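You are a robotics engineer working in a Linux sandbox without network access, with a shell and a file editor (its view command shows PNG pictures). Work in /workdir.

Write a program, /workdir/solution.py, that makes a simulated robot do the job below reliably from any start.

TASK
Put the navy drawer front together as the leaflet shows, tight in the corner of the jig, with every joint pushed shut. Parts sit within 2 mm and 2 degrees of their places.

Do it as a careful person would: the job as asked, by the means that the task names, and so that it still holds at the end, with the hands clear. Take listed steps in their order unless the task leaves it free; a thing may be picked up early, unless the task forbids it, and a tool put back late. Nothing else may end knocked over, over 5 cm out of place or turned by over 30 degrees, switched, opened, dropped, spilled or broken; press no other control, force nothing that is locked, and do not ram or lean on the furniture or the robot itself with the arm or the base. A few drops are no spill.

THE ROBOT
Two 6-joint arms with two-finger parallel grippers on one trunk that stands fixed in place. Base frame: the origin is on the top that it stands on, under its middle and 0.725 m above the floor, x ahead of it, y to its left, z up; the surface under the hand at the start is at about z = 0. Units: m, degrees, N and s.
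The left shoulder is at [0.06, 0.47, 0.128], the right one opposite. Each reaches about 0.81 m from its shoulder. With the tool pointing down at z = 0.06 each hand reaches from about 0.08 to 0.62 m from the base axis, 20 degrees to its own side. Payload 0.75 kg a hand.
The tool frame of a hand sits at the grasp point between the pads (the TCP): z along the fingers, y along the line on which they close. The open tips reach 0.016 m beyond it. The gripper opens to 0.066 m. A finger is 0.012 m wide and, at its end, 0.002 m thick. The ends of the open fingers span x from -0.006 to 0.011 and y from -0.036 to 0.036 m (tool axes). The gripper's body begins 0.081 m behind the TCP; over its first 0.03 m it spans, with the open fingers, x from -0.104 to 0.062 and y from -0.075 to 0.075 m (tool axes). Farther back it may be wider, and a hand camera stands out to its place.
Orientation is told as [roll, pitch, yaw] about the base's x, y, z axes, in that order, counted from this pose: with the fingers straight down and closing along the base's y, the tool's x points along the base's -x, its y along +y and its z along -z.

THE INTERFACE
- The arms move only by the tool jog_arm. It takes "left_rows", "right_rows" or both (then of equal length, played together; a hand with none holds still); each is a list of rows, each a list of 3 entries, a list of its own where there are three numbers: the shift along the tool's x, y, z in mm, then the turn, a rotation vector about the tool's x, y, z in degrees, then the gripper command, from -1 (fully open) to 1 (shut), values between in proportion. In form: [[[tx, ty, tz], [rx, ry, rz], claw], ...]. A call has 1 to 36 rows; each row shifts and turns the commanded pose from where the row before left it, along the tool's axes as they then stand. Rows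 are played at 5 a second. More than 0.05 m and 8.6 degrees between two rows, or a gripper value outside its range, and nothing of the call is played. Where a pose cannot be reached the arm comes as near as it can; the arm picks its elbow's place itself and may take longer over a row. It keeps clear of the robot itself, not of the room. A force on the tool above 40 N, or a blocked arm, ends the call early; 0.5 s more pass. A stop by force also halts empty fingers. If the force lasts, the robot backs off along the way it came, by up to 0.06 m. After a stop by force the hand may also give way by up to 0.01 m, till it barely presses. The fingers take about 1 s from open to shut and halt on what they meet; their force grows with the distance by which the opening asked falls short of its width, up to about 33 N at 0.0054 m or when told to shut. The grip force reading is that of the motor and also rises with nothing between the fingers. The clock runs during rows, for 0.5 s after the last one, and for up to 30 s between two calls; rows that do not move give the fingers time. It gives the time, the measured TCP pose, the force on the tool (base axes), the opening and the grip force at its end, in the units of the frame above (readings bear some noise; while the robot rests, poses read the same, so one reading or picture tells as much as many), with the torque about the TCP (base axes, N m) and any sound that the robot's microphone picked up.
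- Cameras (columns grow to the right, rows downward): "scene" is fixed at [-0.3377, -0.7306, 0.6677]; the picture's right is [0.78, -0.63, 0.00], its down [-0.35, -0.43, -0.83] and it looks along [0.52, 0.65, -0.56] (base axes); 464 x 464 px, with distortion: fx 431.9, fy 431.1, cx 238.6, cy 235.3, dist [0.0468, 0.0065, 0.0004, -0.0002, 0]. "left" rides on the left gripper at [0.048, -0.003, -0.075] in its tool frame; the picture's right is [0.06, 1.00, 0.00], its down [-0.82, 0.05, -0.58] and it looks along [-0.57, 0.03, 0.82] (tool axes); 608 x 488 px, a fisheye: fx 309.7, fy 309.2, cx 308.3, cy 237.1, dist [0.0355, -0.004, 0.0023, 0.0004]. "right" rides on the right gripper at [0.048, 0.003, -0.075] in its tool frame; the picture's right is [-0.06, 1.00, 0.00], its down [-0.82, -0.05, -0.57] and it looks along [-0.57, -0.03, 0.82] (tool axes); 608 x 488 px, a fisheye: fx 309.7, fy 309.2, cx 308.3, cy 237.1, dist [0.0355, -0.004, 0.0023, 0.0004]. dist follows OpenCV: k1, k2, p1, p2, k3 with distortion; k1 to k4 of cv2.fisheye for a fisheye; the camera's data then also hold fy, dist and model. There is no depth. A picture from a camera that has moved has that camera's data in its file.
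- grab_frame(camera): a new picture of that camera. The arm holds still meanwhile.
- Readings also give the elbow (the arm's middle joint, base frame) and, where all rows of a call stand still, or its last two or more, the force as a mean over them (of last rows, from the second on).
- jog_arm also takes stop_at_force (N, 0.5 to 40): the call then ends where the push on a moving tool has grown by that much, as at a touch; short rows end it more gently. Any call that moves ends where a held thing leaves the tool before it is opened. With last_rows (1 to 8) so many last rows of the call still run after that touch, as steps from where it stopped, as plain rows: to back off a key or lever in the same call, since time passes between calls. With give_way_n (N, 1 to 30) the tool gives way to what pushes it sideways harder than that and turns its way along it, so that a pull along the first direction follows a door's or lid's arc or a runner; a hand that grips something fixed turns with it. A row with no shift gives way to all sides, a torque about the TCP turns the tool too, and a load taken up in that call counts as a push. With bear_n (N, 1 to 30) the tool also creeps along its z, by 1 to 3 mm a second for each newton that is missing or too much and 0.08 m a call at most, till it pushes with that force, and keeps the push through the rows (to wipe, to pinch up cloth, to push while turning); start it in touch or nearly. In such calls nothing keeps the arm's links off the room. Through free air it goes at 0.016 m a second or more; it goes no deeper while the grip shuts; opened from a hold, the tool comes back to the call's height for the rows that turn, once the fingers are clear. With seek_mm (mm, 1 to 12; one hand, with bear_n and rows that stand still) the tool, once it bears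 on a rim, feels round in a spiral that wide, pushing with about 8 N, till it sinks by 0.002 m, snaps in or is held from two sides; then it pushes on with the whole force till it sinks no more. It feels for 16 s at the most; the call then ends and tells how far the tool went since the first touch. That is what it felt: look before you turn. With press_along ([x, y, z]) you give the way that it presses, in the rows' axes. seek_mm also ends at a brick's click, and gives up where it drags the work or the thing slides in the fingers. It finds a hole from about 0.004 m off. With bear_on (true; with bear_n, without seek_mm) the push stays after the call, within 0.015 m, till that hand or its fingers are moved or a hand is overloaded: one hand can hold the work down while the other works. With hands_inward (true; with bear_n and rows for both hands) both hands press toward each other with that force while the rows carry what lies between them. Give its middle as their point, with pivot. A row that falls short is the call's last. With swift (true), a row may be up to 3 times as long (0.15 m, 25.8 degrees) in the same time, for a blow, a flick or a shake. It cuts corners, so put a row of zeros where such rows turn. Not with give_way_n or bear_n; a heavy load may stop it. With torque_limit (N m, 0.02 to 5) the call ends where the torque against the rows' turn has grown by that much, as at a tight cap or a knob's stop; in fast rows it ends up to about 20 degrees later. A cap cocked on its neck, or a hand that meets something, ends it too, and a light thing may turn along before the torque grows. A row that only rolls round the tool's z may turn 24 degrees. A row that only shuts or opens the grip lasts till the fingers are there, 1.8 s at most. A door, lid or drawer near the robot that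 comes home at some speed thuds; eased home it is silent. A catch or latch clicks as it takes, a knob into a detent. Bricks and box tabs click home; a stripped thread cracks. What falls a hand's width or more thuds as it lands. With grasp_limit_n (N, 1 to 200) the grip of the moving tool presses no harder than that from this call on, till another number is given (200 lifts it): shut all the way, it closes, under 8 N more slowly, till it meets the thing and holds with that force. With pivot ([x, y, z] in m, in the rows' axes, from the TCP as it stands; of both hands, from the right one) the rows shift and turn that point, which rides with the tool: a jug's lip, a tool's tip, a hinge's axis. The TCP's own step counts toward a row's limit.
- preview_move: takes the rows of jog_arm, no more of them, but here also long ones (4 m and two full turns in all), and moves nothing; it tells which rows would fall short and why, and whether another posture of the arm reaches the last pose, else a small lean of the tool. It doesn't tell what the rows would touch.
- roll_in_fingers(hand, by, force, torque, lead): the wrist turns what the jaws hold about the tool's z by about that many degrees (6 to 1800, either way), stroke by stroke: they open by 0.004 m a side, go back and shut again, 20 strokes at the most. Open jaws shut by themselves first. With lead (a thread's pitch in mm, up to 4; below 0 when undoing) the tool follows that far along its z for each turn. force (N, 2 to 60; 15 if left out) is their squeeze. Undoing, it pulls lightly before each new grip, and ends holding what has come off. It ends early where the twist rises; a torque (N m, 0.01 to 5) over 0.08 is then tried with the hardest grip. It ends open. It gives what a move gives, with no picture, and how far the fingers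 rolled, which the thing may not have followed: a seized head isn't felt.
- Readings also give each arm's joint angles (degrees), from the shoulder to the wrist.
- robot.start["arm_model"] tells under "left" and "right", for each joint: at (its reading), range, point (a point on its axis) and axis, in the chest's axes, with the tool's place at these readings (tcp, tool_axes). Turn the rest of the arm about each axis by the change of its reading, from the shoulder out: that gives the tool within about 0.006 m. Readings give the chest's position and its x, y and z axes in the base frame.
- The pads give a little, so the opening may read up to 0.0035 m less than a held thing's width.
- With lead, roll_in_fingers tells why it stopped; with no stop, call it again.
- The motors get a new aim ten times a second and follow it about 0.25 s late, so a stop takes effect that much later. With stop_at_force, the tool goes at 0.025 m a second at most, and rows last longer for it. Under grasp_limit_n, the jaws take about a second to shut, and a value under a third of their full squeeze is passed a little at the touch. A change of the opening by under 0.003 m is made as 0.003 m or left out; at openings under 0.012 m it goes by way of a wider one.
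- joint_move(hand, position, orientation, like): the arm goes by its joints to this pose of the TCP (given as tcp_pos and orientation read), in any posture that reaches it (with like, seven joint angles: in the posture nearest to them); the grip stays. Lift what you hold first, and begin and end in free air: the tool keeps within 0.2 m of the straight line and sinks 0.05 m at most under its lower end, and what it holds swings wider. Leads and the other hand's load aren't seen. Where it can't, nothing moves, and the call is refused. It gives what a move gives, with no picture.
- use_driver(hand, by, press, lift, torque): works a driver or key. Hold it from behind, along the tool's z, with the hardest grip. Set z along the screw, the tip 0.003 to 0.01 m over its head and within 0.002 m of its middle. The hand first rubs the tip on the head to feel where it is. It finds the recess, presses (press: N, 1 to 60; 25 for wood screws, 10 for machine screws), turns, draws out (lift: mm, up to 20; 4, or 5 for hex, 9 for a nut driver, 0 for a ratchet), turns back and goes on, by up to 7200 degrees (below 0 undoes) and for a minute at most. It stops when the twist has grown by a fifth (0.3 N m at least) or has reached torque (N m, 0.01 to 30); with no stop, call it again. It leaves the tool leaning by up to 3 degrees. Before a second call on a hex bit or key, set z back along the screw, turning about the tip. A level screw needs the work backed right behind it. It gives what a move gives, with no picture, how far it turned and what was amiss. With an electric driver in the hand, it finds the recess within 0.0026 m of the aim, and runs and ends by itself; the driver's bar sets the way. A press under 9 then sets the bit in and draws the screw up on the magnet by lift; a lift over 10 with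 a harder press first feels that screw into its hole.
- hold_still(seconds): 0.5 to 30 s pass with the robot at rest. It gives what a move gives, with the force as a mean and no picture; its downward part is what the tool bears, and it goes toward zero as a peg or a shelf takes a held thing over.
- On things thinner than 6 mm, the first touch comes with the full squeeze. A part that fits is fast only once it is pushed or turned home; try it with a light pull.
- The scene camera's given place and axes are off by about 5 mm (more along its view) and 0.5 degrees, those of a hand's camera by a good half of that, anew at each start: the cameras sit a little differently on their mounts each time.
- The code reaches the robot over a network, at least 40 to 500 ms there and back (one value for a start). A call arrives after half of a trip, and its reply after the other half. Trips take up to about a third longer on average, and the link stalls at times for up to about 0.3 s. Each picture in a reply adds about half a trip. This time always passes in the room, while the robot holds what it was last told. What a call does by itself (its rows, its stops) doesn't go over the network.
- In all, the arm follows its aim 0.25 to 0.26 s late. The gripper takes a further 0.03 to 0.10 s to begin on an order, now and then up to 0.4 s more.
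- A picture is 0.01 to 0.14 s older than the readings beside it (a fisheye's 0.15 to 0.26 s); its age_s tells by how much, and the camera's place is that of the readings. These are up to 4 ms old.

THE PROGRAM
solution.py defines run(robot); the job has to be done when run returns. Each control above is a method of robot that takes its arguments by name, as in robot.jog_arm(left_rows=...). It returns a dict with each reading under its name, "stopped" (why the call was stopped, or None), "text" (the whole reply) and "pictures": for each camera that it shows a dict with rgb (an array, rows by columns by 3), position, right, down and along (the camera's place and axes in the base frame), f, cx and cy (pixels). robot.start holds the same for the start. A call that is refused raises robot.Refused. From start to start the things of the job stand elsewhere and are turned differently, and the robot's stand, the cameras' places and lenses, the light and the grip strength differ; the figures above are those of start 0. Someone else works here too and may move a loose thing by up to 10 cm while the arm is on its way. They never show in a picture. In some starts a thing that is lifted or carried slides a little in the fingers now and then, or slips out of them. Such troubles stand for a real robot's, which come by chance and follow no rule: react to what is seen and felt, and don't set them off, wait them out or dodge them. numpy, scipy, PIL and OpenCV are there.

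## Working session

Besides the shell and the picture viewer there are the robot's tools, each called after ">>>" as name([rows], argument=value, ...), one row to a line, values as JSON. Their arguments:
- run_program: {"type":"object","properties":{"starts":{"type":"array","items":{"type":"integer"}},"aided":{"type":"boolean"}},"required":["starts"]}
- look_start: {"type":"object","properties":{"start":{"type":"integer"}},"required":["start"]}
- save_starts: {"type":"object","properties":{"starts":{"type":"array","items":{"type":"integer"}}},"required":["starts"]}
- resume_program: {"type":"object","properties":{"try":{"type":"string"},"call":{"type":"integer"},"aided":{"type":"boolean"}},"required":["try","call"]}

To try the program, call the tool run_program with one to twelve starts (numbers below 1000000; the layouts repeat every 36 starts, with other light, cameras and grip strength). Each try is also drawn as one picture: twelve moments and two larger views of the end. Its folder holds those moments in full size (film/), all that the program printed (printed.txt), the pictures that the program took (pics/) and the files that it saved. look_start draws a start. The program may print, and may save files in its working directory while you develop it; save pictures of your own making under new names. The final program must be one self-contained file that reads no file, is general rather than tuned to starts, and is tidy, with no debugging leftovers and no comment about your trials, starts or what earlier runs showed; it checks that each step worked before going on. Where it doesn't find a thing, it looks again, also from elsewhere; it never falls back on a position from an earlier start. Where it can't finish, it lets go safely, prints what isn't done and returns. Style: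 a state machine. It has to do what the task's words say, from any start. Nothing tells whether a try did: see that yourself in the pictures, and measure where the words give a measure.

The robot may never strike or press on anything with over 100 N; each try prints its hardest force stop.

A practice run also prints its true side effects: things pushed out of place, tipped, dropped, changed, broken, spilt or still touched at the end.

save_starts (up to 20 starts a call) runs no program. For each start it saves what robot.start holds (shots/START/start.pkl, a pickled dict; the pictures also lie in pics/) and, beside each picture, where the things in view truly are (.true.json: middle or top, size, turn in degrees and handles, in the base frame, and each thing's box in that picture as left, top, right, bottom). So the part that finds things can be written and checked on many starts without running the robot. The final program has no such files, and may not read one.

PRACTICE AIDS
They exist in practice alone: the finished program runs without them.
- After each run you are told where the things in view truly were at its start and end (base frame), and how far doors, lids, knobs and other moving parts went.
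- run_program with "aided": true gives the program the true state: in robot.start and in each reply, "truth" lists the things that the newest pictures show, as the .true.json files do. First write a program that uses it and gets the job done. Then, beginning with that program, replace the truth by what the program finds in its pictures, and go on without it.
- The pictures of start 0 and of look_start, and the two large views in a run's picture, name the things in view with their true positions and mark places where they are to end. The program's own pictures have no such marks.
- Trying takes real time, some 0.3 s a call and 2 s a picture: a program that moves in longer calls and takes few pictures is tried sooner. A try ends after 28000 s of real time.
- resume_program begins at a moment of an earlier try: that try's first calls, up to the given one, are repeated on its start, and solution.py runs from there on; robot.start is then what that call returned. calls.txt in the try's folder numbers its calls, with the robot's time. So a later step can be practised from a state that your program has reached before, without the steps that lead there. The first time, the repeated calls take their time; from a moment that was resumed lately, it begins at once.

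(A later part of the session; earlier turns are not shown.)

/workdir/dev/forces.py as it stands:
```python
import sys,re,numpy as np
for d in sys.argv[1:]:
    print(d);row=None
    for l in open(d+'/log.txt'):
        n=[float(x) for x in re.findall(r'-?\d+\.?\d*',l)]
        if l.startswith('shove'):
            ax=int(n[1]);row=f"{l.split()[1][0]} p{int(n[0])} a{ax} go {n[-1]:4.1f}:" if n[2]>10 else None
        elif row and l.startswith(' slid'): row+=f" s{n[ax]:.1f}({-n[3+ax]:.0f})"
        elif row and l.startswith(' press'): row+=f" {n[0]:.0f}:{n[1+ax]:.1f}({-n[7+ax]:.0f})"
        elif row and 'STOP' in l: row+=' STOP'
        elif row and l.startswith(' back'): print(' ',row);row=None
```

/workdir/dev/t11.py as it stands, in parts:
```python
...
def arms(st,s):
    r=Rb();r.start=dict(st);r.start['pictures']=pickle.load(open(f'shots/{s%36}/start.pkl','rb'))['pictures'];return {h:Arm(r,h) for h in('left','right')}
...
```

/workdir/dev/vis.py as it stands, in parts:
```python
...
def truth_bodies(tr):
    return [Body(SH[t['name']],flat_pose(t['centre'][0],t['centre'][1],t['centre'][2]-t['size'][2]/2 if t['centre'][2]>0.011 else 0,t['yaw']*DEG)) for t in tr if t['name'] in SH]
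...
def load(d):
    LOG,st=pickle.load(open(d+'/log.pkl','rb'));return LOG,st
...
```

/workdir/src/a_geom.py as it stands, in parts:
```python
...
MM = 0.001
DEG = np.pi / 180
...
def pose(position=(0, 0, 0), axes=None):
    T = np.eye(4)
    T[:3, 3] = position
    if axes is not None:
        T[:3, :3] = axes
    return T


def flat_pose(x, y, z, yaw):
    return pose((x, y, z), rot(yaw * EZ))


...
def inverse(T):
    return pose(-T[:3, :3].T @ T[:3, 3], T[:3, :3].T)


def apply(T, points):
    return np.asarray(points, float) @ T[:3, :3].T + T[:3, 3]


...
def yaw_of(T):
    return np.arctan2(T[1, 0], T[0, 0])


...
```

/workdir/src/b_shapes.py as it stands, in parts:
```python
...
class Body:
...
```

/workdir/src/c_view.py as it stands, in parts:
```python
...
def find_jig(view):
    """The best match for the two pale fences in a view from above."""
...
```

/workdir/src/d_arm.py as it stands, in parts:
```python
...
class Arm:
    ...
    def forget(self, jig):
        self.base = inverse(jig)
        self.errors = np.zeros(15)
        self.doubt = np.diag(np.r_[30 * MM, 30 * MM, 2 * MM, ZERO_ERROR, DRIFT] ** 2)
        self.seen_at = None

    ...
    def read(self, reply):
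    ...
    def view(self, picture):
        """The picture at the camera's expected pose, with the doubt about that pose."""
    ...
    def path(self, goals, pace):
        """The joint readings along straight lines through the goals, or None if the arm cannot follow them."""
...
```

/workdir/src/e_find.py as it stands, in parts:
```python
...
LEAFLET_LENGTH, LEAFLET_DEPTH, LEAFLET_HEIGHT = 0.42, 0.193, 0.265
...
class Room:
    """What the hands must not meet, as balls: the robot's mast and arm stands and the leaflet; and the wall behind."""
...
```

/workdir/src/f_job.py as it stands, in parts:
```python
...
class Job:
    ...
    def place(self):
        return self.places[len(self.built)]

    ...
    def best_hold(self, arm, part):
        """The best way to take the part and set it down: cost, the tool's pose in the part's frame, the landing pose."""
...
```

```bash
cd /workdir && ls runs | tail -20; grep -v '^ ' runs/013_start17/log.txt | tail -40 | cut -c1-260; echo; grep -v '^ ' runs/013_start18/log.txt | tail -30 | cut -c1-260; ls shots/17 shots/17/pics; cat shots/17/pics/*scene.true.json | head -60
```

```text
010_start12
010_start13
011_start1
011_start13
012_start1
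012_start13
012_start3
012_start4
013_start10
013_start11
013_start14
013_start15
013_start16
013_start17
013_start18
013_start19
013_start21
013_start23
013_start5
013_start7
== 384 search
== 387 search
== 390 search
== 393 search
hint [ 633.9 -183.8    1.3   26. ]
== 395 search
hint [ 171.9 -477.4    1.3   82. ]
== 397 search
== 397 choose
[('stile', array([ 173.3, -474.1,    1.3,   83. ]))]
TROUBLE 397 no stile was found within reach
== 397 recover
== 399 check
== 399 search
== 402 search
== 405 search
== 408 search
== 411 search
hint [ 598.3 -182.     1.4   94. ]
== 413 search
hint [ 171.2 -474.8    1.4   82. ]
== 415 search
== 415 choose
[('stile', array([ 173.3, -474.1,    1.4,   83. ]))]
TROUBLE 415 no stile was found within reach
== 415 recover
== 417 check
== 417 search
== 420 search
== 423 search
== 426 search
== 429 search
hint [ 598.3 -181.     1.4   94. ]
== 431 search
hint [ 170.8 -476.8    1.4   82. ]
== 433 search
== 433 choose
[('stile', array([ 173.5, -474.4,    1.4,   83. ]))]
TROUBLE 433 no stile was found within reach
== 433 give_up

TROUBLE 203 no rail was found within reach
== 203 recover
== 205 check
== 205 search
== 207 search
== 207 choose
[('stile', array([ 489. , -519.5,    0.3,   59.1])), ('rail', array([531.5, 332.6,   0.3, 171.2]))]
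TROUBLE 207 no rail was found within reach
== 207 recover
== 209 check
== 209 search
== 211 search
== 211 choose
[('stile', array([ 489. , -519.5,    0.3,   59.1])), ('rail', array([531. , 332.5,   0.3, 171.2]))]
TROUBLE 211 no rail was found within reach
== 211 recover
== 213 check
== 213 search
== 215 search
== 215 choose
[('stile', array([ 489. , -519.4,    0.3,   59.1])), ('rail', array([531.4, 332.6,   0.3, 171.2]))]
TROUBLE 215 no rail was found within reach
== 215 recover
== 217 check
== 217 search
== 219 search
== 219 choose
[('stile', array([ 489. , -519.4,    0.3,   59.1])), ('rail', array([531.2, 332.4,   0.3, 171.2]))]
TROUBLE 219 no rail was found within reach
== 219 give_up
shots/17:
pics
start.pkl

shots/17/pics:
000_left.json
000_left.png
000_left.true.json
000_right.json
000_right.png
000_right.true.json
000_scene.json
000_scene.png
000_scene.true.json
{"time_s": 0.0, "things": [{"name": "short stile", "centre": [0.209, -0.469, 0.01], "size": [0.14, 0.049, 0.019], "yaw": -95.0, "tilt": 0, "foot_top_z": [0.0, 0.019], "box": [267, 359, 316, 424]}, {"name": "short stile", "centre": [0.387, 0.268, 0.01], "size": [0.14, 0.049, 0.019], "yaw": 155.0, "tilt": 0, "foot_top_z": [0.0, 0.019], "box": [176, 161, 222, 179]}, {"name": "long rail", "centre": [0.454, 0.428, 0.01], "size": [0.219, 0.049, 0.019], "yaw": -20.0, "tilt": 0, "foot_top_z": [0.0, 0.019], "box": [159, 126, 206, 145]}, {"name": "long rail", "centre": [0.335, -0.264, 0.01], "size": [0.219, 0.049, 0.019], "yaw": -5.0, "tilt": 0, "foot_top_z": [0.0, 0.019], "box": [268, 277, 325, 318]}, {"name": "center panel", "centre": [0.413, -0.367, 0.006], "size": [0.219, 0.059, 0.012], "yaw": -2.0, "tilt": 0, "foot_top_z": [0.0, 0.013], "box": [290, 290, 374, 346]}, {"name": "leaflet", "centre": [0.62, -0.062,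 0.133], "size": [0.42, 0.193, 0.265], "yaw": -84.0, "tilt": 0, "foot_top_z": [0.0, 0.265], "box": [270, 94, 414, 272]}]}
```

```bash
cd /workdir && python3 -c "
import cv2,numpy as np
a=[cv2.resize(cv2.imread(f'shots/{s}/pics/000_scene.png'),None,fx=1.6,fy=1.6) for s in (17,18)]
cv2.imwrite('v/a.png',np.hstack(a))
import json
for s in range(36):
    t=json.load(open(f'shots/{s}/pics/000_scene.true.json'))['things']
    print(s,' '.join(f\"{x['name'].split()[-1][:2]}({x['centre'][0]:.2f},{x['centre'][1]:.2f},{x['yaw']:.0f})\" for x in t))
import pickle
st=pickle.load(open('shots/17/start.pkl','rb'));m=st['arm_model']['right'];print({k:np.round(v,3).tolist() for k,v in m.items()})
"; grep leaflet runs/013_start1[78]/log.txt; ls dev
```

```text
0 st(0.28,-0.43,-18) st(0.15,0.25,6) ra(0.37,0.36,4) ra(0.21,-0.20,2) pa(0.15,-0.28,0) le(0.46,-0.04,-82)
1 st(0.40,-0.40,-133) st(0.37,0.36,160) ra(0.29,0.50,-30) ra(0.38,-0.17,0) pa(0.29,-0.26,6) le(0.60,0.11,-90)
2 st(0.30,-0.45,-168) st(0.23,0.26,180) ra(0.25,0.34,177) ra(0.25,-0.22,3) pa(0.31,-0.31,-6) le(0.65,0.14,-90)
3 st(0.22,-0.28,45) st(0.33,0.35,4) ra(0.29,0.49,-37) ra(0.31,-0.15,0) pa(0.50,-0.28,5) le(0.61,0.10,-90)
4 st(0.26,-0.38,-170) st(0.39,0.33,179) ra(0.44,0.51,-106) ra(0.36,-0.17,-3) pa(0.38,-0.28,-6) le(0.59,0.15,-91)
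5 st(0.28,-0.51,51) st(0.21,0.22,18) ra(0.23,0.38,51) ra(0.23,-0.26,-176) pa(0.37,-0.34,-2) le(0.62,-0.08,-98)
6 st(0.39,-0.48,138) st(0.33,0.26,-175) ra(0.44,0.36,-163) ra(0.35,-0.26,6) pa(0.35,-0.35,1) le(0.61,0.04,-87)
7 st(0.22,-0.51,70) st(0.26,0.26,-153) ra(0.33,0.38,-4) ra(0.35,-0.27,-2) pa(0.28,-0.38,3) le(0.59,-0.05,-90)
8 st(0.32,-0.51,-143) st(0.22,0.25,14) ra(0.39,0.41,-8) ra(0.38,-0.27,0) pa(0.36,-0.35,4) le(0.63,0.06,-90)
9 st(0.40,-0.49,151) st(0.28,0.23,11) ra(0.36,0.46,-16) ra(0.42,-0.26,-177) pa(0.37,-0.36,0) le(0.63,0.01,-97)
10 st(0.29,-0.38,16) st(0.37,0.42,123) ra(0.51,0.42,70) ra(0.30,-0.17,-5) pa(0.35,-0.25,1) le(0.63,0.03,-93)
11 st(0.32,-0.50,-161) st(0.29,0.23,7) ra(0.31,0.42,-27) ra(0.34,-0.27,2) pa(0.30,-0.35,5) le(0.59,-0.11,-90)
12 st(0.24,-0.48,18) st(0.33,0.23,127) ra(0.53,0.30,29) ra(0.18,-0.29,167) pa(0.44,-0.38,92) le(0.62,-0.08,-82)
13 st(0.26,-0.43,17) st(0.32,0.28,177) ra(0.35,0.47,-142) ra(0.26,-0.21,-4) pa(0.29,-0.32,-8) le(0.55,0.07,-80)
14 st(0.24,-0.51,-37) st(0.44,0.18,137) ra(0.26,0.31,-173) ra(0.32,-0.31,-8) pa(0.33,-0.40,-1) le(0.60,-0.12,-90)
15 st(0.38,-0.50,167) st(0.42,0.23,158) ra(0.30,0.40,-50) ra(0.26,-0.24,-17) pa(0.42,-0.38,-10) le(0.64,0.04,-89)
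16 st(0.37,-0.46,127) st(0.16,0.28,-64) ra(0.38,0.44,69) ra(0.32,-0.25,1) pa(0.32,-0.34,2) le(0.55,0.06,-90)
17 st(0.21,-0.47,-95) st(0.39,0.27,155) ra(0.45,0.43,-20) ra(0.34,-0.26,-5) pa(0.41,-0.37,-2) le(0.62,-0.06,-84)
18 st(0.45,-0.53,57) st(0.37,0.21,156) ra(0.52,0.32,-11) ra(0.40,-0.32,-2) pa(0.35,-0.41,0) le(0.62,0.01,-95)
19 st(0.34,-0.51,2) st(0.52,0.23,163) ra(0.25,0.46,88) ra(0.38,-0.26,-2) pa(0.32,-0.38,6) le(0.65,-0.07,-92)
20 st(0.35,-0.48,172) st(0.33,0.25,-25) ra(0.32,0.45,-101) ra(0.30,-0.26,-9) pa(0.35,-0.35,1) le(0.59,-0.00,-81)
21 st(0.26,-0.41,-123) st(0.27,0.32,-10) ra(0.26,0.48,59) ra(0.36,-0.17,-179) pa(0.40,-0.27,-12) le(0.58,0.16,-98)
22 st(0.29,-0.52,18) st(0.42,0.21,16) ra(0.20,0.30,-11) ra(0.27,-0.32,1) pa(0.30,-0.40,1) le(0.56,-0.15,-86)
23 st(0.26,-0.40,-3) st(0.18,0.31,-150) ra(0.35,0.49,-170) ra(0.27,-0.18,171) pa(0.34,-0.29,167) le(0.62,0.11,-90)
24 st(0.28,-0.43,179) st(0.44,0.34,-2) ra(0.34,0.45,5) ra(0.18,-0.16,177) pa(0.30,-0.28,-13) le(0.63,0.07,-88)
25 st(0.36,-0.58,58) st(0.38,0.20,165) ra(0.38,0.34,-22) ra(0.31,-0.32,-3) pa(0.35,-0.42,0) le(0.60,-0.08,-91)
26 st(0.39,-0.35,-159) st(0.26,0.32,-166) ra(0.24,0.50,-61) ra(0.29,-0.16,3) pa(0.38,-0.25,4) le(0.59,0.10,-91)
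27 st(0.42,-0.41,89) st(0.32,0.25,-16) ra(0.26,0.39,-158) ra(0.32,-0.26,6) pa(0.26,-0.35,3) le(0.58,0.08,-92)
28 st(0.38,-0.37,173) st(0.36,0.34,19) ra(0.34,0.54,-42) ra(0.30,-0.16,2) pa(0.39,-0.27,-1) le(0.61,0.10,-99)
29 st(0.23,-0.38,-160) st(0.19,0.36,-171) ra(0.29,0.54,-172) ra(0.09,-0.16,168) pa(0.22,-0.27,-179) le(0.50,0.20,-95)
30 st(0.23,-0.52,-122) st(0.40,0.23,-157) ra(0.25,0.35,176) ra(0.34,-0.26,-4) pa(0.28,-0.37,-2) le(0.63,-0.11,-86)
31 st(0.19,-0.40,-84) st(0.28,0.35,2) ra(0.25,0.50,-41) ra(0.18,-0.11,-71) pa(0.52,-0.28,-61) le(0.64,0.07,-86)
32 st(0.37,-0.37,49) st(0.31,0.39,-137) ra(0.51,0.44,174) ra(0.51,-0.20,160) pa(0.18,-0.29,-79) le(0.64,0.11,-92)
33 st(0.23,-0.54,34) st(0.34,0.25,-27) ra(0.29,0.41,1) ra(0.39,-0.25,-2) pa(0.46,-0.39,8) le(0.62,-0.07,-91)
34 st(0.14,-0.28,-66) st(0.44,0.36,46) ra(0.25,0.53,150) ra(0.37,-0.17,0) pa(0.37,-0.25,1) le(0.64,0.13,-87)
35 st(0.34,-0.41,145) st(0.12,0.15,173) ra(0.34,0.42,1) ra(0.33,-0.21,-5) pa(0.35,-0.30,1) le(0.60,-0.01,-97)
runs/013_start17/log.txt:leaflet [ 114.9 -210.3    0.     6. ] base [393.9 128.1  -0.1  -2. ]
runs/013_start18/log.txt:leaflet [113.  -69.4   0.   -6. ] base [424.5  98.1   0.1   2. ]
ba.pkl
ba.py
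ba0.pkl
ba1.0.pkl
ba1.8.pkl
build.py
e1.py
e2.py
forces.py
geo.py
hook.py
lib0.py
mg.py
mm.py
sh.py
t1.py
t10.py
t11.py
t12.py
t13.pkl
t13.py
t14.py
t15.pkl
t15.py
t16.py
t17.py
t18.py
t19.py
t2.py
t3.py
t4.py
t5.py
t6.py
t7.py
t8.py
t9.py
vis.pyTraceback (most recent call last):
  File "<string>", line 10, in <module>
    st=pickle.load(open('shots/17/start.pkl','rb'));m=st['arm_model']['right'];print({k:np.round(v,3).tolist() for k,v in m.items()})
                                                                                        ~~~~~~~~^^^^^
    return _wrapfunc(a, 'round', decimals=decimals, out=out)
    return _wrapit(obj, method, *args, **kwds)
    result = getattr(arr, method)(*args, **kwds)
numpy._core._exceptions._UFuncOutputCastingError: Cannot cast ufunc 'multiply' output from dtype('float64') to dtype('bool') with casting rule 'same_kind'
```

View /workdir/v/a.png

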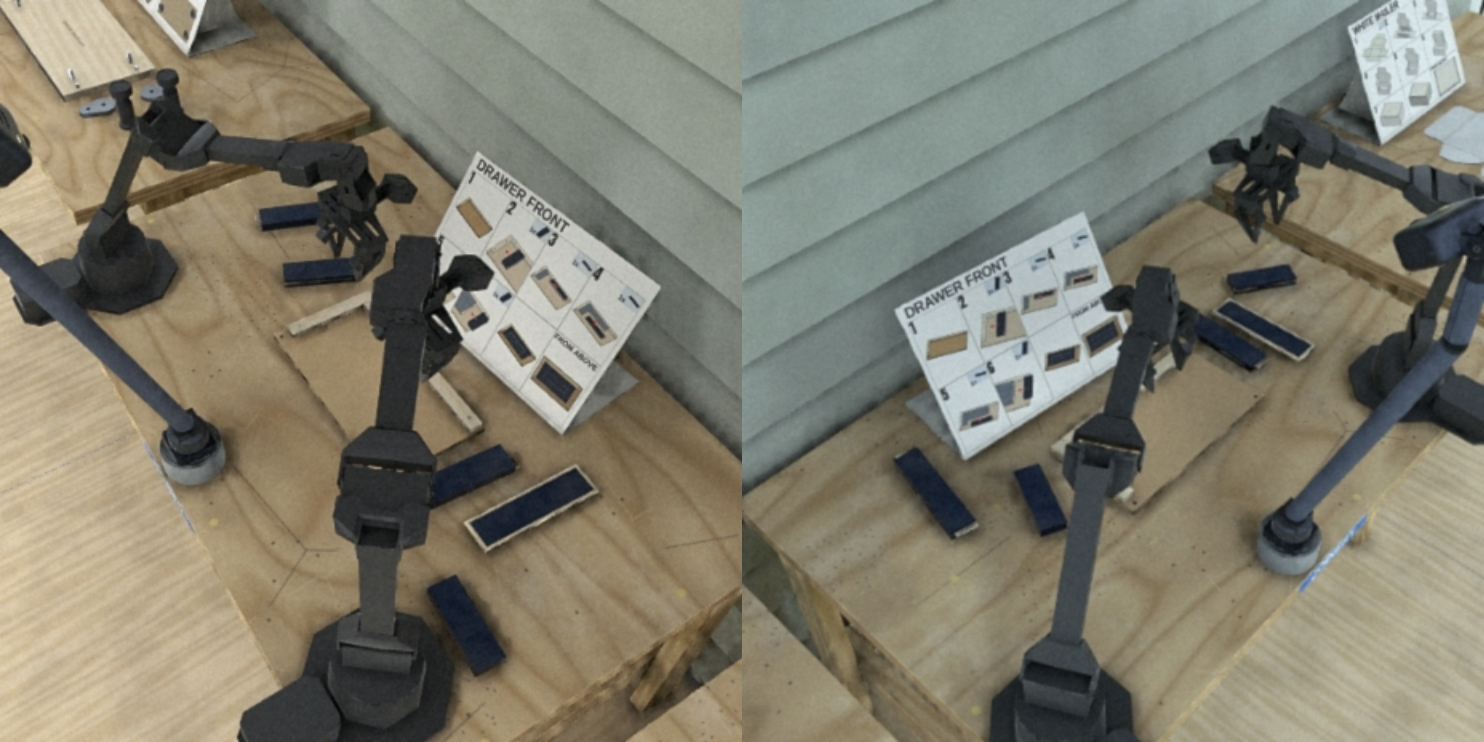

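```bash
cd /workdir && cat > dev/plan.py <<'E'
exec(open('dev/vis.py').read())
import json,os
def say(*a):pass
def fp(T): return np.r_[T[:3,3]/MM,yaw_of(T)/DEG]
class Fake:
    Refused=RuntimeError
    def __init__(s,n): s.start=pickle.load(open(f'shots/{n}/start.pkl','rb'))
def jig_of(n,job):
    fn='dev/jigs.pkl';J=pickle.load(open(fn,'rb')) if os.path.exists(fn) else {}
    if n not in J:
        best=(-1,None)
        for arm in job.arms:
            v=arm.view(job.robot.start['pictures'][arm.side]);r=find_jig(v)
            if r[0]>best[0]: best=r
        J[n]=best;pickle.dump(J,open(fn,'wb'))
    return J[n]
def setup(n):
    job=Job(Fake(n));sc,J=jig_of(n,job)
    J=flat_pose(J[0,3],J[1,3],0,0)
    tr=json.load(open(f'shots/{n}/pics/000_scene.true.json'))['things']
    for arm in job.arms: arm.forget(J)
    B=inverse(J)
    job.loose=truth_bodies(tr)
    for b in job.loose: b.T=B@b.T;b.groove_known=True
    l=[t for t in tr if t['name']=='leaflet'][0]
    L=B@flat_pose(l['centre'][0],l['centre'][1],0,(l['yaw']+90)*DEG)@pose((-LEAFLET_DEPTH/2,0,0))
    job.room=Room(B,[a.points[0] for a in job.arms],L) if Room.__init__.__code__.co_argcount==4 else Room(job.arms,L)
    job.arm=job.arms[0];job.J=J
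    return job
E
cat > dev/p1.py <<'E'
exec(open('dev/plan.py').read())
for n in range(36):
    job=setup(n);s=f'{n:2d} jig({job.J[0,3]:.2f},{job.J[1,3]:.2f})'
    for k in range(5):
        job.built=[Body(p.shape,p.T) for p in job.places[:k]]
        s+=' |'
        for part in job.loose:
            if part.shape is job.place.shape:
                s+=' '+'RL'[int(part.T[1,3]>0)]+':'+'/'.join(f'{job.best_hold(a,part)[0]:.0f}' for a in job.arms).replace('inf','-')
    print(s,flush=True)
E
OMP_NUM_THREADS=1 timeout 570 python3 dev/p1.py; python3 -c "
import pickle,numpy as np
st=pickle.load(open('shots/17/start.pkl','rb'));m=st['arm_model']['right'];print(m['range'],m['point'],m['axis'],m['at'])"
```

```text
 0 jig(0.32,0.11) | R:-/1 L:0/- | L:1/- R:-/10 | R:-/0 | L:0/- R:-/10 | R:-/0 L:-/-
 1 jig(0.41,0.23) | R:-/- L:0/- | L:0/- R:-/2 | R:-/1 | L:0/- R:-/1 | R:-/0 L:6/-
 2 jig(0.41,0.19) | R:-/- L:0/- | L:0/- R:-/1 | R:-/0 | L:0/- R:-/0 | R:-/0 L:-/-
 3 jig(0.40,0.24) | R:-/- L:0/- | L:0/- R:-/2 | R:-/1 | L:0/- R:-/1 | R:-/0 L:2/-
 4 jig(0.38,0.24) | R:-/- L:0/- | L:0/- R:-/2 | R:-/1 | L:0/- R:-/1 | R:-/0 L:5/-
 5 jig(0.41,0.15) | R:-/- L:0/- | L:1/- R:-/0 | R:-/0 | L:0/- R:-/0 | R:-/0 L:-/-
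 6 jig(0.41,0.15) | R:-/- L:0/- | L:1/- R:-/0 | R:-/0 | L:0/- R:-/0 | R:-/0 L:-/-
 7 jig(0.43,0.15) | R:-/- L:0/- | L:2/- R:-/0 | R:-/0 | L:0/- R:-/0 | R:-/1 L:-/-
 8 jig(0.41,0.15) | R:-/- L:0/- | L:2/- R:-/0 | R:-/0 | L:0/- R:-/0 | R:-/0 L:-/-
 9 jig(0.41,0.14) | R:-/10 L:0/- | L:2/- R:-/0 | R:-/0 | L:0/- R:-/0 | R:-/0 L:-/-
10 jig(0.40,0.24) | R:-/- L:0/- | L:0/- R:-/2 | R:-/2 | L:0/- R:-/1 | R:-/0 L:2/-
11 jig(0.41,0.15) | R:-/- L:0/- | L:2/- R:-/0 | R:-/0 | L:0/- R:-/0 | R:-/0 L:-/-
12 jig(0.42,0.07) | R:-/2 L:0/- | L:11/- R:-/0 | R:-/0 | L:2/- R:-/0 | R:-/0 L:-/-
13 jig(0.37,0.19) | R:-/- L:0/- | L:0/- R:-/0 | R:-/0 | L:0/- R:-/0 | R:-/0 L:-/-
14 jig(0.37,0.11) | R:-/3 L:0/- | L:1/- R:-/0 | R:-/0 | L:0/- R:-/0 | R:-/0 L:-/-
15 jig(0.41,0.13) | R:-/8 L:0/- | L:2/- R:-/3 | R:-/0 | L:0/- R:-/3 | R:-/0 L:-/-
16 jig(0.36,0.15) | R:-/- L:0/- | L:0/- R:-/0 | R:-/0 | L:0/- R:-/0 | R:-/0 L:-/-
17 jig(0.41,0.13) | R:-/13 L:0/- | L:2/- R:-/0 | R:-/0 | L:0/- R:-/0 | R:-/6 L:-/-
18 jig(0.44,0.09) | R:-/3 L:0/- | L:-/- R:-/0 | R:-/0 | L:3/- R:-/0 | R:-/0 L:-/-
19 jig(0.39,0.13) | R:-/9 L:2/- | L:1/- R:-/0 | R:-/0 | L:0/- R:-/0 | R:-/0 L:-/-
20 jig(0.38,0.18) | R:-/- L:1/- | L:0/- R:-/0 | R:-/0 | L:0/- R:-/0 | R:-/0 L:-/-
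21 jig(0.40,0.23) | R:-/- L:0/- | L:0/- R:-/2 | R:-/1 | L:0/- R:-/1 | R:-/0 L:2/-
22 jig(0.38,0.08) | R:-/0 L:0/- | L:3/- R:-/0 | R:-/0 | L:1/- R:-/0 | R:-/0 L:-/-
23 jig(0.39,0.23) | R:-/- L:0/- | L:0/- R:-/2 | R:-/1 | L:0/- R:-/1 | R:-/0 L:2/-
24 jig(0.40,0.22) | R:-/- L:1/- | L:0/- R:-/2 | R:-/1 | L:0/- R:-/0 | R:-/0 L:4/-
25 jig(0.36,0.09) | R:-/1 L:0/- | L:2/- R:-/0 | R:-/0 | L:1/- R:-/0 | R:-/0 L:-/-
26 jig(0.42,0.24) | R:-/- L:0/- | L:1/- R:-/3 | R:-/2 | L:1/- R:-/1 | R:-/0 L:2/-
27 jig(0.41,0.14) | R:-/- L:0/- | L:1/- R:-/0 | R:-/0 | L:1/- R:-/0 | R:-/0 L:-/-
28 jig(0.42,0.24) | R:-/- L:0/- | L:0/- R:-/3 | R:-/2 | L:0/- R:-/1 | R:-/0 L:2/-
29 jig(0.31,0.23) | R:-/- L:3/- | L:0/- R:-/1 | R:-/0 | L:3/- R:-/0 | R:-/0 L:3/-
30 jig(0.42,0.15) | R:-/- L:0/- | L:1/- R:-/0 | R:-/0 | L:0/- R:-/0 | R:-/0 L:-/-
31 jig(0.39,0.25) | R:-/- L:0/- | L:1/- R:1/2 | R:-/2 | L:1/- R:1/1 | R:-/7 L:1/-
32 jig(0.41,0.26) | R:-/- L:0/- | L:1/- R:-/7 | R:-/2 | L:1/- R:-/2 | R:-/0 L:1/-
33 jig(0.40,0.13) | R:-/7 L:0/- | L:2/- R:-/5 | R:-/1 | L:0/- R:-/5 | R:-/2 L:-/-
34 jig(0.42,0.25) | R:-/- L:0/- | L:0/- R:-/3 | R:-/2 | L:0/- R:-/1 | R:-/0 L:2/-
35 jig(0.39,0.17) | R:-/- R:0/- | L:0/- R:-/0 | R:-/0 | L:0/- R:-/0 | R:-/0 R:-/-
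[[-175.0, 175.0], [-104.0, 70.0], [0.0, 0.0], [2.0, 178.0], [-175.0, 175.0], [-105.0, 126.0], [-175.0, 175.0]] [[0.06, -0.47, -0.048], [0.06, -0.47, 0.0], [0.06, -0.47, 0.0], [0.0917, -0.4334, 0.302], [0.2194, -0.2862, 0.3469], [0.2833, -0.2126, 0.3693], [0.2817, -0.2142, 0.2646]] [[0.0, 0.0, 1.0], [-0.7555, 0.6552, 0.0], [0.0, 0.0, 0.0], [-0.7555, 0.6552, 0.0], [0.6385, 0.7362, 0.2243], [-0.7556, 0.655, 0.0011], [-0.015, -0.0156, -0.9998]] [49.07, -2.12, 0.0, 79.16, 0.06, 104.2, 48.83]
```

```bash
cd /workdir && for d in runs/013_start*; do echo "$d pushes $(grep -c '^shove' $d/log.txt) refind $(grep -c '^refind' $d/log.txt) via $(grep -c '^via' $d/log.txt) hints $(grep -c '^hint' $d/log.txt) $(grep leaflet $d/log.txt)"; grep -E 'TROUBLE|STOP|^refind|TEXT' $d/log.txt | grep -v 'within reach' | cut -c1-170 | head -12; done
```

```text
runs/013_start10 pushes 13 refind 1 via 0 hints 1 leaflet [ 125.1 -208.6    0.    -3. ] base [414.9 245.5  -0.8   0. ]
refind panel True [  0.1 -11.4  -0.   -0.    0.    0.1]
runs/013_start11 pushes 12 refind 0 via 2 hints 1 leaflet [  88. -254.    0.    0.] base [402.6 126.8   0.2  -2. ]
runs/013_start14 pushes 14 refind 1 via 2 hints 1 leaflet [ 144. -214.    0.    0.] base [355.   77.5   0.2  -2. ]
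refind rail True [ 0.4 -0.8 -0.   0.  -0.   0.1]
runs/013_start15 pushes 12 refind 0 via 0 hints 3 leaflet [ 140. -102.    0.    0.] base [405.6 141.6  -0.5   0. ]
runs/013_start16 pushes 13 refind 0 via 0 hints 3 leaflet [ 96. -82.   0.   0.] base [350.1 129.8  -0.5  -2. ]
TROUBLE 34 the part is not where it was
runs/013_start17 pushes 12 refind 0 via 1 hints 20 leaflet [ 114.9 -210.3    0.     6. ] base [393.9 128.1  -0.1  -2. ]
runs/013_start18 pushes 6 refind 0 via 0 hints 4 leaflet [113.  -69.4   0.   -6. ] base [424.5  98.1   0.1   2. ]
runs/013_start19 pushes 16 refind 1 via 1 hints 2 leaflet [ 141.5 -201.5    0.    -3. ] base [396.9 131.6  -0.5  -2. ]
refind stile False [0. 0. 0. 0. 0. 0.]
runs/013_start21 pushes 13 refind 2 via 1 hints 1 leaflet [ 76.8 -69.6   0.   -6. ] base [405.1 232.3  -0.5  -2. ]
refind panel False [0. 0. 0. 0. 0. 0.]
refind panel True [  0.9 -22.3   0.   -0.    0.    0. ]
runs/013_start23 pushes 14 refind 0 via 1 hints 2 leaflet [ 116. -134.    0.    0.] base [421.6 278.   -0.1   6. ]
runs/013_start5 pushes 13 refind 0 via 0 hints 2 leaflet [ 117.5 -201.     0.    -9. ] base [405.4 130.1  -0.1  -2. ]
runs/013_start7 pushes 15 refind 0 via 2 hints 2 leaflet [  84. -186.    0.    0.] base [403.8 125.9  -0.1  -2. ]
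```

```bash
cd /workdir && python3 dev/forces.py runs/013_start{5,7,10,11,14,15,16,19,21,23} | cut -c1-150
```

```text
runs/013_start5
  r p1 a1 go  3.2: s-3.3(7) 8:-2.8(4) 14:0.9(11) 21:0.8(22) 28:0.6(29) 34:0.6(33)
  r p2 a0 go 23.4: s-6.2(5) 8:-2.1(4) 14:1.7(12) 20:1.8(20) 26:1.8(19)
  r p2 a1 go  7.6: s-7.4(11) 8:-6.3(3) 14:-5.8(11) 21:0.7(12) 28:0.9(27) 34:1.0(37)
  r p3 a0 go 21.7: s-7.9(6) 8:-1.3(2) 14:0.4(12) 20:0.6(20) 26:0.6(20)
  r p3 a1 go  5.4: s-5.3(12) 8:-3.4(5) 14:-0.7(10) 21:0.6(18) 28:0.6(28) 34:0.6(32)
  r p4 a1 go 19.9: s-1.1(5) 8:-1.0(5) 14:-0.9(10) 20:-0.8(18) 26:-0.8(21)
runs/013_start7
  r p1 a1 go  5.0: s-4.7(8) 8:-4.8(3) 14:-4.0(7) 19:-1.6(12) 25:0.2(18) 31:0.2(30) 36:0.2(29) 42:0.3(30)
  r p2 a0 go 21.5: s-6.9(5) 8:-5.6(3) 14:0.8(10) 20:0.8(21) 26:0.8(20)
  r p2 a1 go 19.2: s-10.5(13) 8:-7.2(-1) 14:-5.1(9) 20:1.6(13) 26:1.5(28)
  r p3 a0 go 21.5: s-7.9(5) 8:-6.1(5) 14:0.8(12) 20:0.6(21) 26:0.6(21)
  r p3 a1 go 17.5: s-8.7(12) 8:-6.4(-1) 14:-6.2(9) 20:-5.0(15) 26:-0.1(14)
  r p3 a0 go -0.6: s-2.0(4) 8:2.1(6) 14:2.3(14) 21:2.6(20) 28:2.6(23) 34:2.6(24)
  r p3 a1 go  1.0: s-0.4(5) 8:-0.2(6) 14:-0.1(16) 21:0.7(24) 28:0.4(25) 34:0.4(30)
  r p4 a1 go 18.7: s-1.1(6) 8:-0.9(6) 14:-0.9(13) 20:-1.0(15) 26:-1.1(20)
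runs/013_start10
  r p1 a1 go 15.7: s-4.6(12) 8:-2.6(0) 14:0.5(12) 20:0.7(24) 26:0.4(23)
  l p2 a0 go 23.7: s-6.9(7) 8:-2.7(4) 14:0.9(12) 20:1.0(22) 26:1.0(22)
  r p2 a1 go 26.2: s-8.1(17) 8:-6.5(2) 14:-6.4(12) 20:-1.5(9) 26:1.0(26)
  l p3 a0 go 19.0: s-8.9(7) 8:-6.8(4) 14:-0.3(8) 20:0.9(19) 26:1.0(21)
  r p3 a1 go 14.5: s-9.1(18) 8:-7.5(-2) 14:-6.9(8) 20:-6.2(17) 26:-3.7(25)
  r p3 a1 go  4.8: s-4.3(12) 8:-4.4(2) 14:-4.4(12) 21:-3.1(12) 28:-1.9(21) 34:-0.2(34)
  r p4 a1 go 21.3: s-7.7(14) 8:-5.6(0) 14:-2.4(6) 20:-2.1(19) 26:-1.8(25)
runs/013_start11
  r p1 a1 go 20.1: s-5.6(12) 8:-3.8(3) 14:-2.4(9) 20:1.2(18) 26:1.0(29)
  r p2 a0 go 22.9: s-6.4(6) 8:-1.6(1) 14:1.2(10) 20:1.3(18) 26:1.3(18)
  r p2 a1 go  5.7: s-5.6(10) 8:-3.8(3) 14:1.3(6) 21:1.0(22) 28:1.1(26) 34:1.1(32)
  r p3 a0 go 20.1: s-7.6(4) 8:-0.5(4) 14:0.2(14) 20:0.2(19) 26:0.3(20)
  r p3 a1 go 18.1: s-6.4(11) 8:-4.0(0) 14:-0.3(7) 20:0.1(18) 26:0.3(26)
  r p4 a1 go 20.4: s-2.3(5) 8:-1.1(5) 14:-1.0(10) 20:-0.9(14) 26:-0.9(21)
runs/013_start14
  r p1 a1 go 15.6: s-5.5(10) 8:-4.2(4) 14:-2.9(8) 20:-1.0(15) 26:1.0(22)
  r p1 a0 go  1.2: s-1.9(7) 8:-1.8(8) 14:-1.9(14) 21:-1.7(19) 28:-1.7(21) 34:-1.7(20)
  r p2 a0 go 24.9: s-6.9(5) 8:-0.1(4) 14:0.3(15) 20:0.3(19) 26:0.3(23)
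  r p2 a1 go 17.0: s-5.8(11) 8:-3.6(3) 14:-0.4(7) 20:2.2(18) 26:2.3(25)
  r p2 a0 go  0.4: s-1.5(3) 8:-0.6(6) 14:-0.4(11) 21:-0.2(18) 28:-0.2(19) 34:-0.2(20)
  r p3 a0 go 19.8: s-8.8(6) 8:-5.6(4) 14:-0.8(10) 20:-0.2(18) 26:-0.2(22)
  r p3 a1 go 17.5: s-9.1(12) 8:-5.4(-0) 14:-5.3(11) 20:-4.2(13) 26:-1.5(18)
  r p3 a0 go -0.1: s-0.8(3) 8:0.0(6) 14:0.1(13) 21:0.3(18) 28:0.4(24) 34:0.4(25)
  r p3 a1 go  3.3: s-2.2(11) 8:-1.4(6) 14:-1.4(10) 21:0.2(14) 28:1.2(23) 34:1.2(33)
  r p4 a1 go 20.7: s-0.6(5) 8:-0.5(9) 14:-0.3(13) 20:-0.2(20) 26:-0.0(24)
runs/013_start15
  r p1 a1 go  3.8: s-3.8(7) 8:-3.4(2) 14:-1.4(5) 21:0.5(17) 28:0.5(23) 34:0.5(31)
  r p2 a0 go 22.2: s-6.2(4) 8:-2.9(3) 14:1.2(10) 20:1.3(18) 26:1.2(20)
  r p2 a1 go  6.7: s-6.2(10) 8:-6.0(3) 14:-2.8(7) 21:-0.4(17) 28:1.1(25) 34:1.1(33)
  r p3 a0 go 18.4: s-7.4(5) 8:-0.7(4) 14:1.0(12) 20:1.0(19) 26:1.0(19)
  r p3 a1 go 18.4: s-7.1(11) 8:-5.8(2) 14:-5.8(12) 20:-3.3(12) 26:0.3(21)
  r p4 a1 go 20.5: s-3.6(8) 8:-1.2(3) 14:-0.7(12) 20:-0.8(18) 26:-0.6(24)
runs/013_start16
  r p1 a1 go  3.3: s-2.6(6) 8:-2.4(3) 14:-0.9(10) 21:1.6(16) 28:2.1(24) 34:2.1(32)
  r p2 a0 go 24.0: s-5.4(4) 8:-0.6(4) 14:2.5(12) 20:2.6(21) 26:2.6(20)
  r p2 a1 go  6.5: s-5.6(9) 8:-5.4(4) 14:-3.3(6) 21:-0.7(14) 28:2.3(23) 34:2.3(33)
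  r p3 a0 go 17.0: s-7.0(4) 8:-5.0(6) 14:0.9(11) 20:1.5(20) 26:1.5(20)
  r p3 a1 go 17.8: s-6.4(14) 8:-5.0(2) 14:-4.9(11) 20:-3.4(14) 26:-1.9(19)
  r p3 a1 go  3.2: s-2.1(7) 8:-2.3(8) 14:-2.3(13) 21:-0.6(15) 28:1.6(20) 34:1.7(30)
  r p4 a1 go 16.9: s-0.6(5) 8:-0.3(8) 14:-0.1(15) 20:0.2(18) 26:0.3(25)
runs/013_start19
  r p1 a1 go  3.2: s-2.8(7) 8:-3.0(5) 14:-0.1(7) 19:0.9(16) 25:0.9(26) 31:0.8(30) 36:0.8(30) 42:0.8(30)
  r p2 a0 go 23.7: s-6.6(7) 8:-5.1(3) 14:1.2(8) 20:1.2(21) 26:1.3(22)
  r p2 a1 go  6.9: s-6.5(10) 8:-5.6(3) 14:-5.7(10) 21:0.7(14) 28:1.0(27) 34:0.9(33)
  r p2 a0 go -0.3: s-0.1(4) 8:1.5(3) 14:1.8(12) 21:1.8(19) 28:1.6(22) 34:1.6(21)
  r p3 a0 go 18.4: s-8.1(5) 8:-6.6(4) 14:0.5(8) 20:0.7(19) 26:0.8(19)
  r p3 a1 go  8.3: s-7.2(14) 8:-5.6(2) 14:-5.5(12) 21:-4.2(17) 28:1.1(23) 34:1.0(35)
  r p3 a0 go -0.8: s-2.1(3) 8:0.2(5) 14:1.6(12) 21:1.6(18) 28:1.6(23) 34:1.6(22)
  r p4 a1 go 19.3: s-1.0(6) 8:-0.8(7) 14:-0.8(12) 20:-0.9(18) 26:-0.9(26)
runs/013_start21
  r p1 a1 go 17.6: s-4.6(12) 8:-2.1(-3) 14:0.8(11) 20:1.4(23) 26:1.6(28)
  l p2 a0 go 22.6: s-6.3(7) 8:-4.7(5) 14:1.5(10) 20:2.1(23) 26:2.2(22)
  r p2 a1 go 38.5: s-8.4(18) 8:-5.6(-2) 14:-5.5(12) 20:-2.9(14) 26:0.9(20)
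  l p2 a0 go -0.3: s-0.9(4) 8:2.6(7) 14:2.7(15) 21:2.9(22) 28:2.8(21) 34:2.8(22)
  l p3 a0 go 20.7: s-7.4(6) 8:-4.5(4) 14:0.6(11) 20:0.8(19) 26:1.0(24)
  r p3 a1 go 18.6: s-10.4(16) 8:-7.6(-3) 14:-7.5(11) 20:-7.1(15) 26:-4.0(20)
  r p3 a1 go  3.6: s-3.3(12) 8:-3.1(2) 14:-3.0(8) 21:-2.8(15) 28:-0.4(18) 34:0.8(29)
  r p4 a1 go 19.7: s-1.7(8) 8:-1.2(2) 14:-0.8(12) 20:-0.6(15) 26:-0.4(20)
runs/013_start23
  r p1 a1 go 16.7: s-4.9(12) 8:-3.4(-2) 14:-2.5(7) 20:0.8(13) 26:1.1(28)
  l p2 a0 go 23.9: s-7.4(7) 8:0.6(3) 14:0.9(15) 20:1.0(20) 26:1.1(21)
  r p2 a1 go  3.3: s-2.4(10) 8:-1.4(5) 14:1.0(8) 19:1.5(24) 25:1.7(29) 31:1.6(31) 36:1.5(30) 42:1.4(39)
  l p3 a0 go 17.3: s-7.0(6) 8:-0.2(4) 14:0.1(14) 20:0.3(22) 26:0.4(23)
  r p3 a1 go  6.4: s-5.8(16) 8:-5.3(2) 14:-2.9(11) 21:0.8(15) 28:1.0(26) 34:0.9(33)
  r p4 a1 go 21.1: s-1.3(6) 8:-0.3(3) 14:-0.3(12) 20:-0.3(16) 26:-0.3(24)
```

```bash
cd /workdir && for f in $(grep -l 'left the tool' runs/*/log.txt); do echo $f; grep -B7 -A1 -E 'STOP.*left the tool' $f | cut -c1-150; done 2>/dev/null | head -150
```

```text
runs/009_start13/log.txt
bands 1.0 0.020904234
== 87 grasp
hold 0.0034893429610622848 [ -3.   0.  21. 180.]
hover [  0.7  -1.1 -23.   -0.3   0.2  -0. ]
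down False [-0.8 -0.1  0.5 -0.   0.1  0.3] [0.7 0.5 2.7]
grip 48.4 [1.2 2.3 4.9]
== 96 carry
  STOP 97 stopped in row 5 (right hand): the held thing left the tool; the commanded pose is now the measured one
  TEXT 97 ['stopped in row 5 (right hand): the held thing left the tool; the commanded pose is now the measured one']
--
== 141 inspect
== 141 grasp
hold 0.0 [ 3.   0.  18.5 -0. ]
hover [  1.6  -0.8 -15.8  -0.1  -0.4  -0. ]
down False [ 1.  -0.4 -0.7  0.2 -0.1  0.2] [0.5 0.3 3.2]
grip 58.3 [ 1.2 -0.7  6.2]
== 150 carry
  STOP 151 stopped in row 5 (right hand): the held thing left the tool; the commanded pose is now the measured one
  TEXT 151 ['stopped in row 5 (right hand): the held thing left the tool; the commanded pose is now the measured one']
runs/011_start1/log.txt
== 216 grasp
hold 1.0 [ -0.5   0.   23.  180. ] -10.0
hover [ 0.1  0.5 23.1]
down [-0.2  0.1 -0.1] [ 0.9 -0.1  2.1]
grip 48.4 31.4 [ 0.1 -0.5  4. ]
== 226 carry
load True 1.0 [ 1.  1. nan  1.] [ 0.1 -0.1 -0.3 -0.2  0.4 -0.1] 48.4
  STOP 229 stopped in row 11 (right hand): the held thing left the tool; the commanded pose is now the measured one
TROUBLE 229 stopped in row 11 (right hand): the held thing left the tool; the commanded pose is now the measured one
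runs/012_start13/log.txt
[('stile', array([ 227.5, -443.1,   -0.9,   15.6])), ('stile', array([314.4, 269.6,  -1. , 175.1])), ('rail', array([345.4, 461. ,  -0.9,  35.5])), ('
== 34 grasp
hold 0.0 [ 3.7  0.  21.8 -0. ] 0.0
hover [ 0.   0.4 22.2]
down [ 1.6  0.1 -0. ] [ 1.3 -0.5  1.6]
grip 48.4 31.3 [-1.  -1.5  4.7]
== 44 carry
  STOP 45 stopped in row 6 (left hand): the held thing left the tool; the commanded pose is now the measured one
TROUBLE 45 stopped in row 6 (left hand): the held thing left the tool; the commanded pose is now the measured one
--
== 149 grasp
hold 0.0 [ 3.7  0.  19.8 -0. ] 0.0
hover [ 0.9  0.5 16.1]
down [ 1.2  1.2 -0.5] [0.1 0.8 2.3]
grip 58.3 31.7 [2.6 2.  5.5]
== 158 carry
load True 1.0 [-0.1  0.  -0.2  0.2 -0.  -0.3] 58.3
  STOP 161 stopped in row 15 (right hand): the held thing left the tool; the commanded pose is now the measured one
TROUBLE 161 stopped in row 15 (right hand): the held thing left the tool; the commanded pose is now the measured one
runs/012_start4/log.txt
hover [-0.   0.4 22.9]
down [ 0.5 -0.2  0.2] [1.2 0.7 2.4]
grip 48.2 32.8 [0.6 0.5 3.9]
== 45 carry
load True 1.0 [ 0.1  0.1 -0.4 -0.  -0.3 -0.2] 48.2
load True 1.0 [ 0.1 -0.   0.1 -0.1  0.   0. ] 48.2
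== 49 set_down
  STOP 50 stopped in row 3 (left hand): the held thing left the tool; the commanded pose is now the measured one
TROUBLE 50 stopped in row 3 (left hand): the held thing left the tool; the commanded pose is now the measured one
```

```bash
cd /workdir && cat > dev/p2.py <<'E'
exec(open('dev/vis.py').read())
import re
for d in sorted(glob.glob('runs/013_start*')+glob.glob('runs/012_start*')):
    LOG,st=load(d)
    fr={l['side']:l['frame'] for l in LOG[:14]}
    given=np.array([(0.06,0.47,0),(0.06,-0.47,0)]);found=np.array([apply(fr[s],g) for s,g in zip(('left','right'),given)])
    v=found[0]-found[1];yaw=np.arctan2(-v[0],v[1]);T=flat_pose(0,0,0,yaw);T[:2,3]=(found.mean(0)-apply(T,given.mean(0)))[:2]
    J=inverse(T)
    tr=[t for l in LOG[::-1] for t in (l['truth'] or []) if t['name']=='short stile' and abs(t['centre'][2]-0.022)<0.002 and t['centre'][1]>0.03][:1]
    # lone stile support in looks with a held rail
    sup=[round(b[5],2) for l in LOG for f in l['fits'][:1] if [b[0] for b in f['bodies']]==['jig','stile','rail'] and f['bodies'][2][3] is not None and abs(f['bodies'][2][3][1]-MM)<1e-9 for b in f['bodies'][1:2] if len(b[4])>=12]
    print(d[5:],(J[:2,3]/MM).round(),round(yaw_of(J)/DEG,1),'span',round(np.linalg.norm(v),3),'true',np.array(tr[0]['centre'][:2])*1000+(70,24.5),sup)
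E
OMP_NUM_THREADS=1 python3 dev/p2.py
```

```text
012_start1 [409. 244.] 0.4 span 0.934 true [410.  240.5] [np.float64(1.0), np.float64(1.0), np.float64(0.97)]
012_start13 [357. 187.] -0.5 span 0.94 true [360.  190.5] [np.float64(0.98), np.float64(0.97), np.float64(0.99)]
012_start3 [408. 242.] -0.0 span 0.942 true [410.  240.5] [np.float64(0.95), np.float64(0.73), np.float64(0.93), np.float64(0.95), np.float64(0.97)]
012_start4 [415. 239.] -0.9 span 0.932 true [410.  240.5] [np.float64(1.0), np.float64(1.0), np.float64(0.99)]
013_start10 [417. 244.] 0.2 span 0.93 true [410.  240.5] [np.float64(0.97), np.float64(1.0), np.float64(0.95)]
013_start11 [412. 138.] -0.3 span 0.94 true [410.  140.5] [np.float64(0.93), np.float64(0.9), np.float64(0.96)]
013_start14 [368.  87.] -0.2 span 0.94 true [360.   90.5] []
013_start15 [408. 143.] 0.4 span 0.937 true [409.  140.5] []
013_start16 [358. 134.] -0.7 span 0.935 true [360.  140.5] [np.float64(0.97), np.float64(1.0), np.float64(0.97), np.float64(0.95), np.float64(0.95)]
013_start17 [412. 145.] 1.0 span 0.937 true [410.  140.5] [np.float64(1.0), np.float64(0.96), np.float64(0.96)]
013_start18 [408.  85.] -0.5 span 0.945 true [410.   90.5] [np.float64(1.0), np.float64(1.0), np.float64(0.98)]
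013_start19 [414. 147.] 0.8 span 0.936 true [410.  140.5] [np.float64(1.0)]
013_start21 [413. 241.] -0.3 span 0.934 true [410.  240.5] [np.float64(0.94), np.float64(1.0), np.float64(0.96)]
013_start23 [402. 246.] 1.0 span 0.939 true [410.  240.5] []
013_start5 [416. 139.] -0.4 span 0.936 true [410.  139.5] []
013_start7 [417. 142.] 0.1 span 0.944 true [410.  140.5] [np.float64(0.96), np.float64(0.93), np.float64(0.91)]
```

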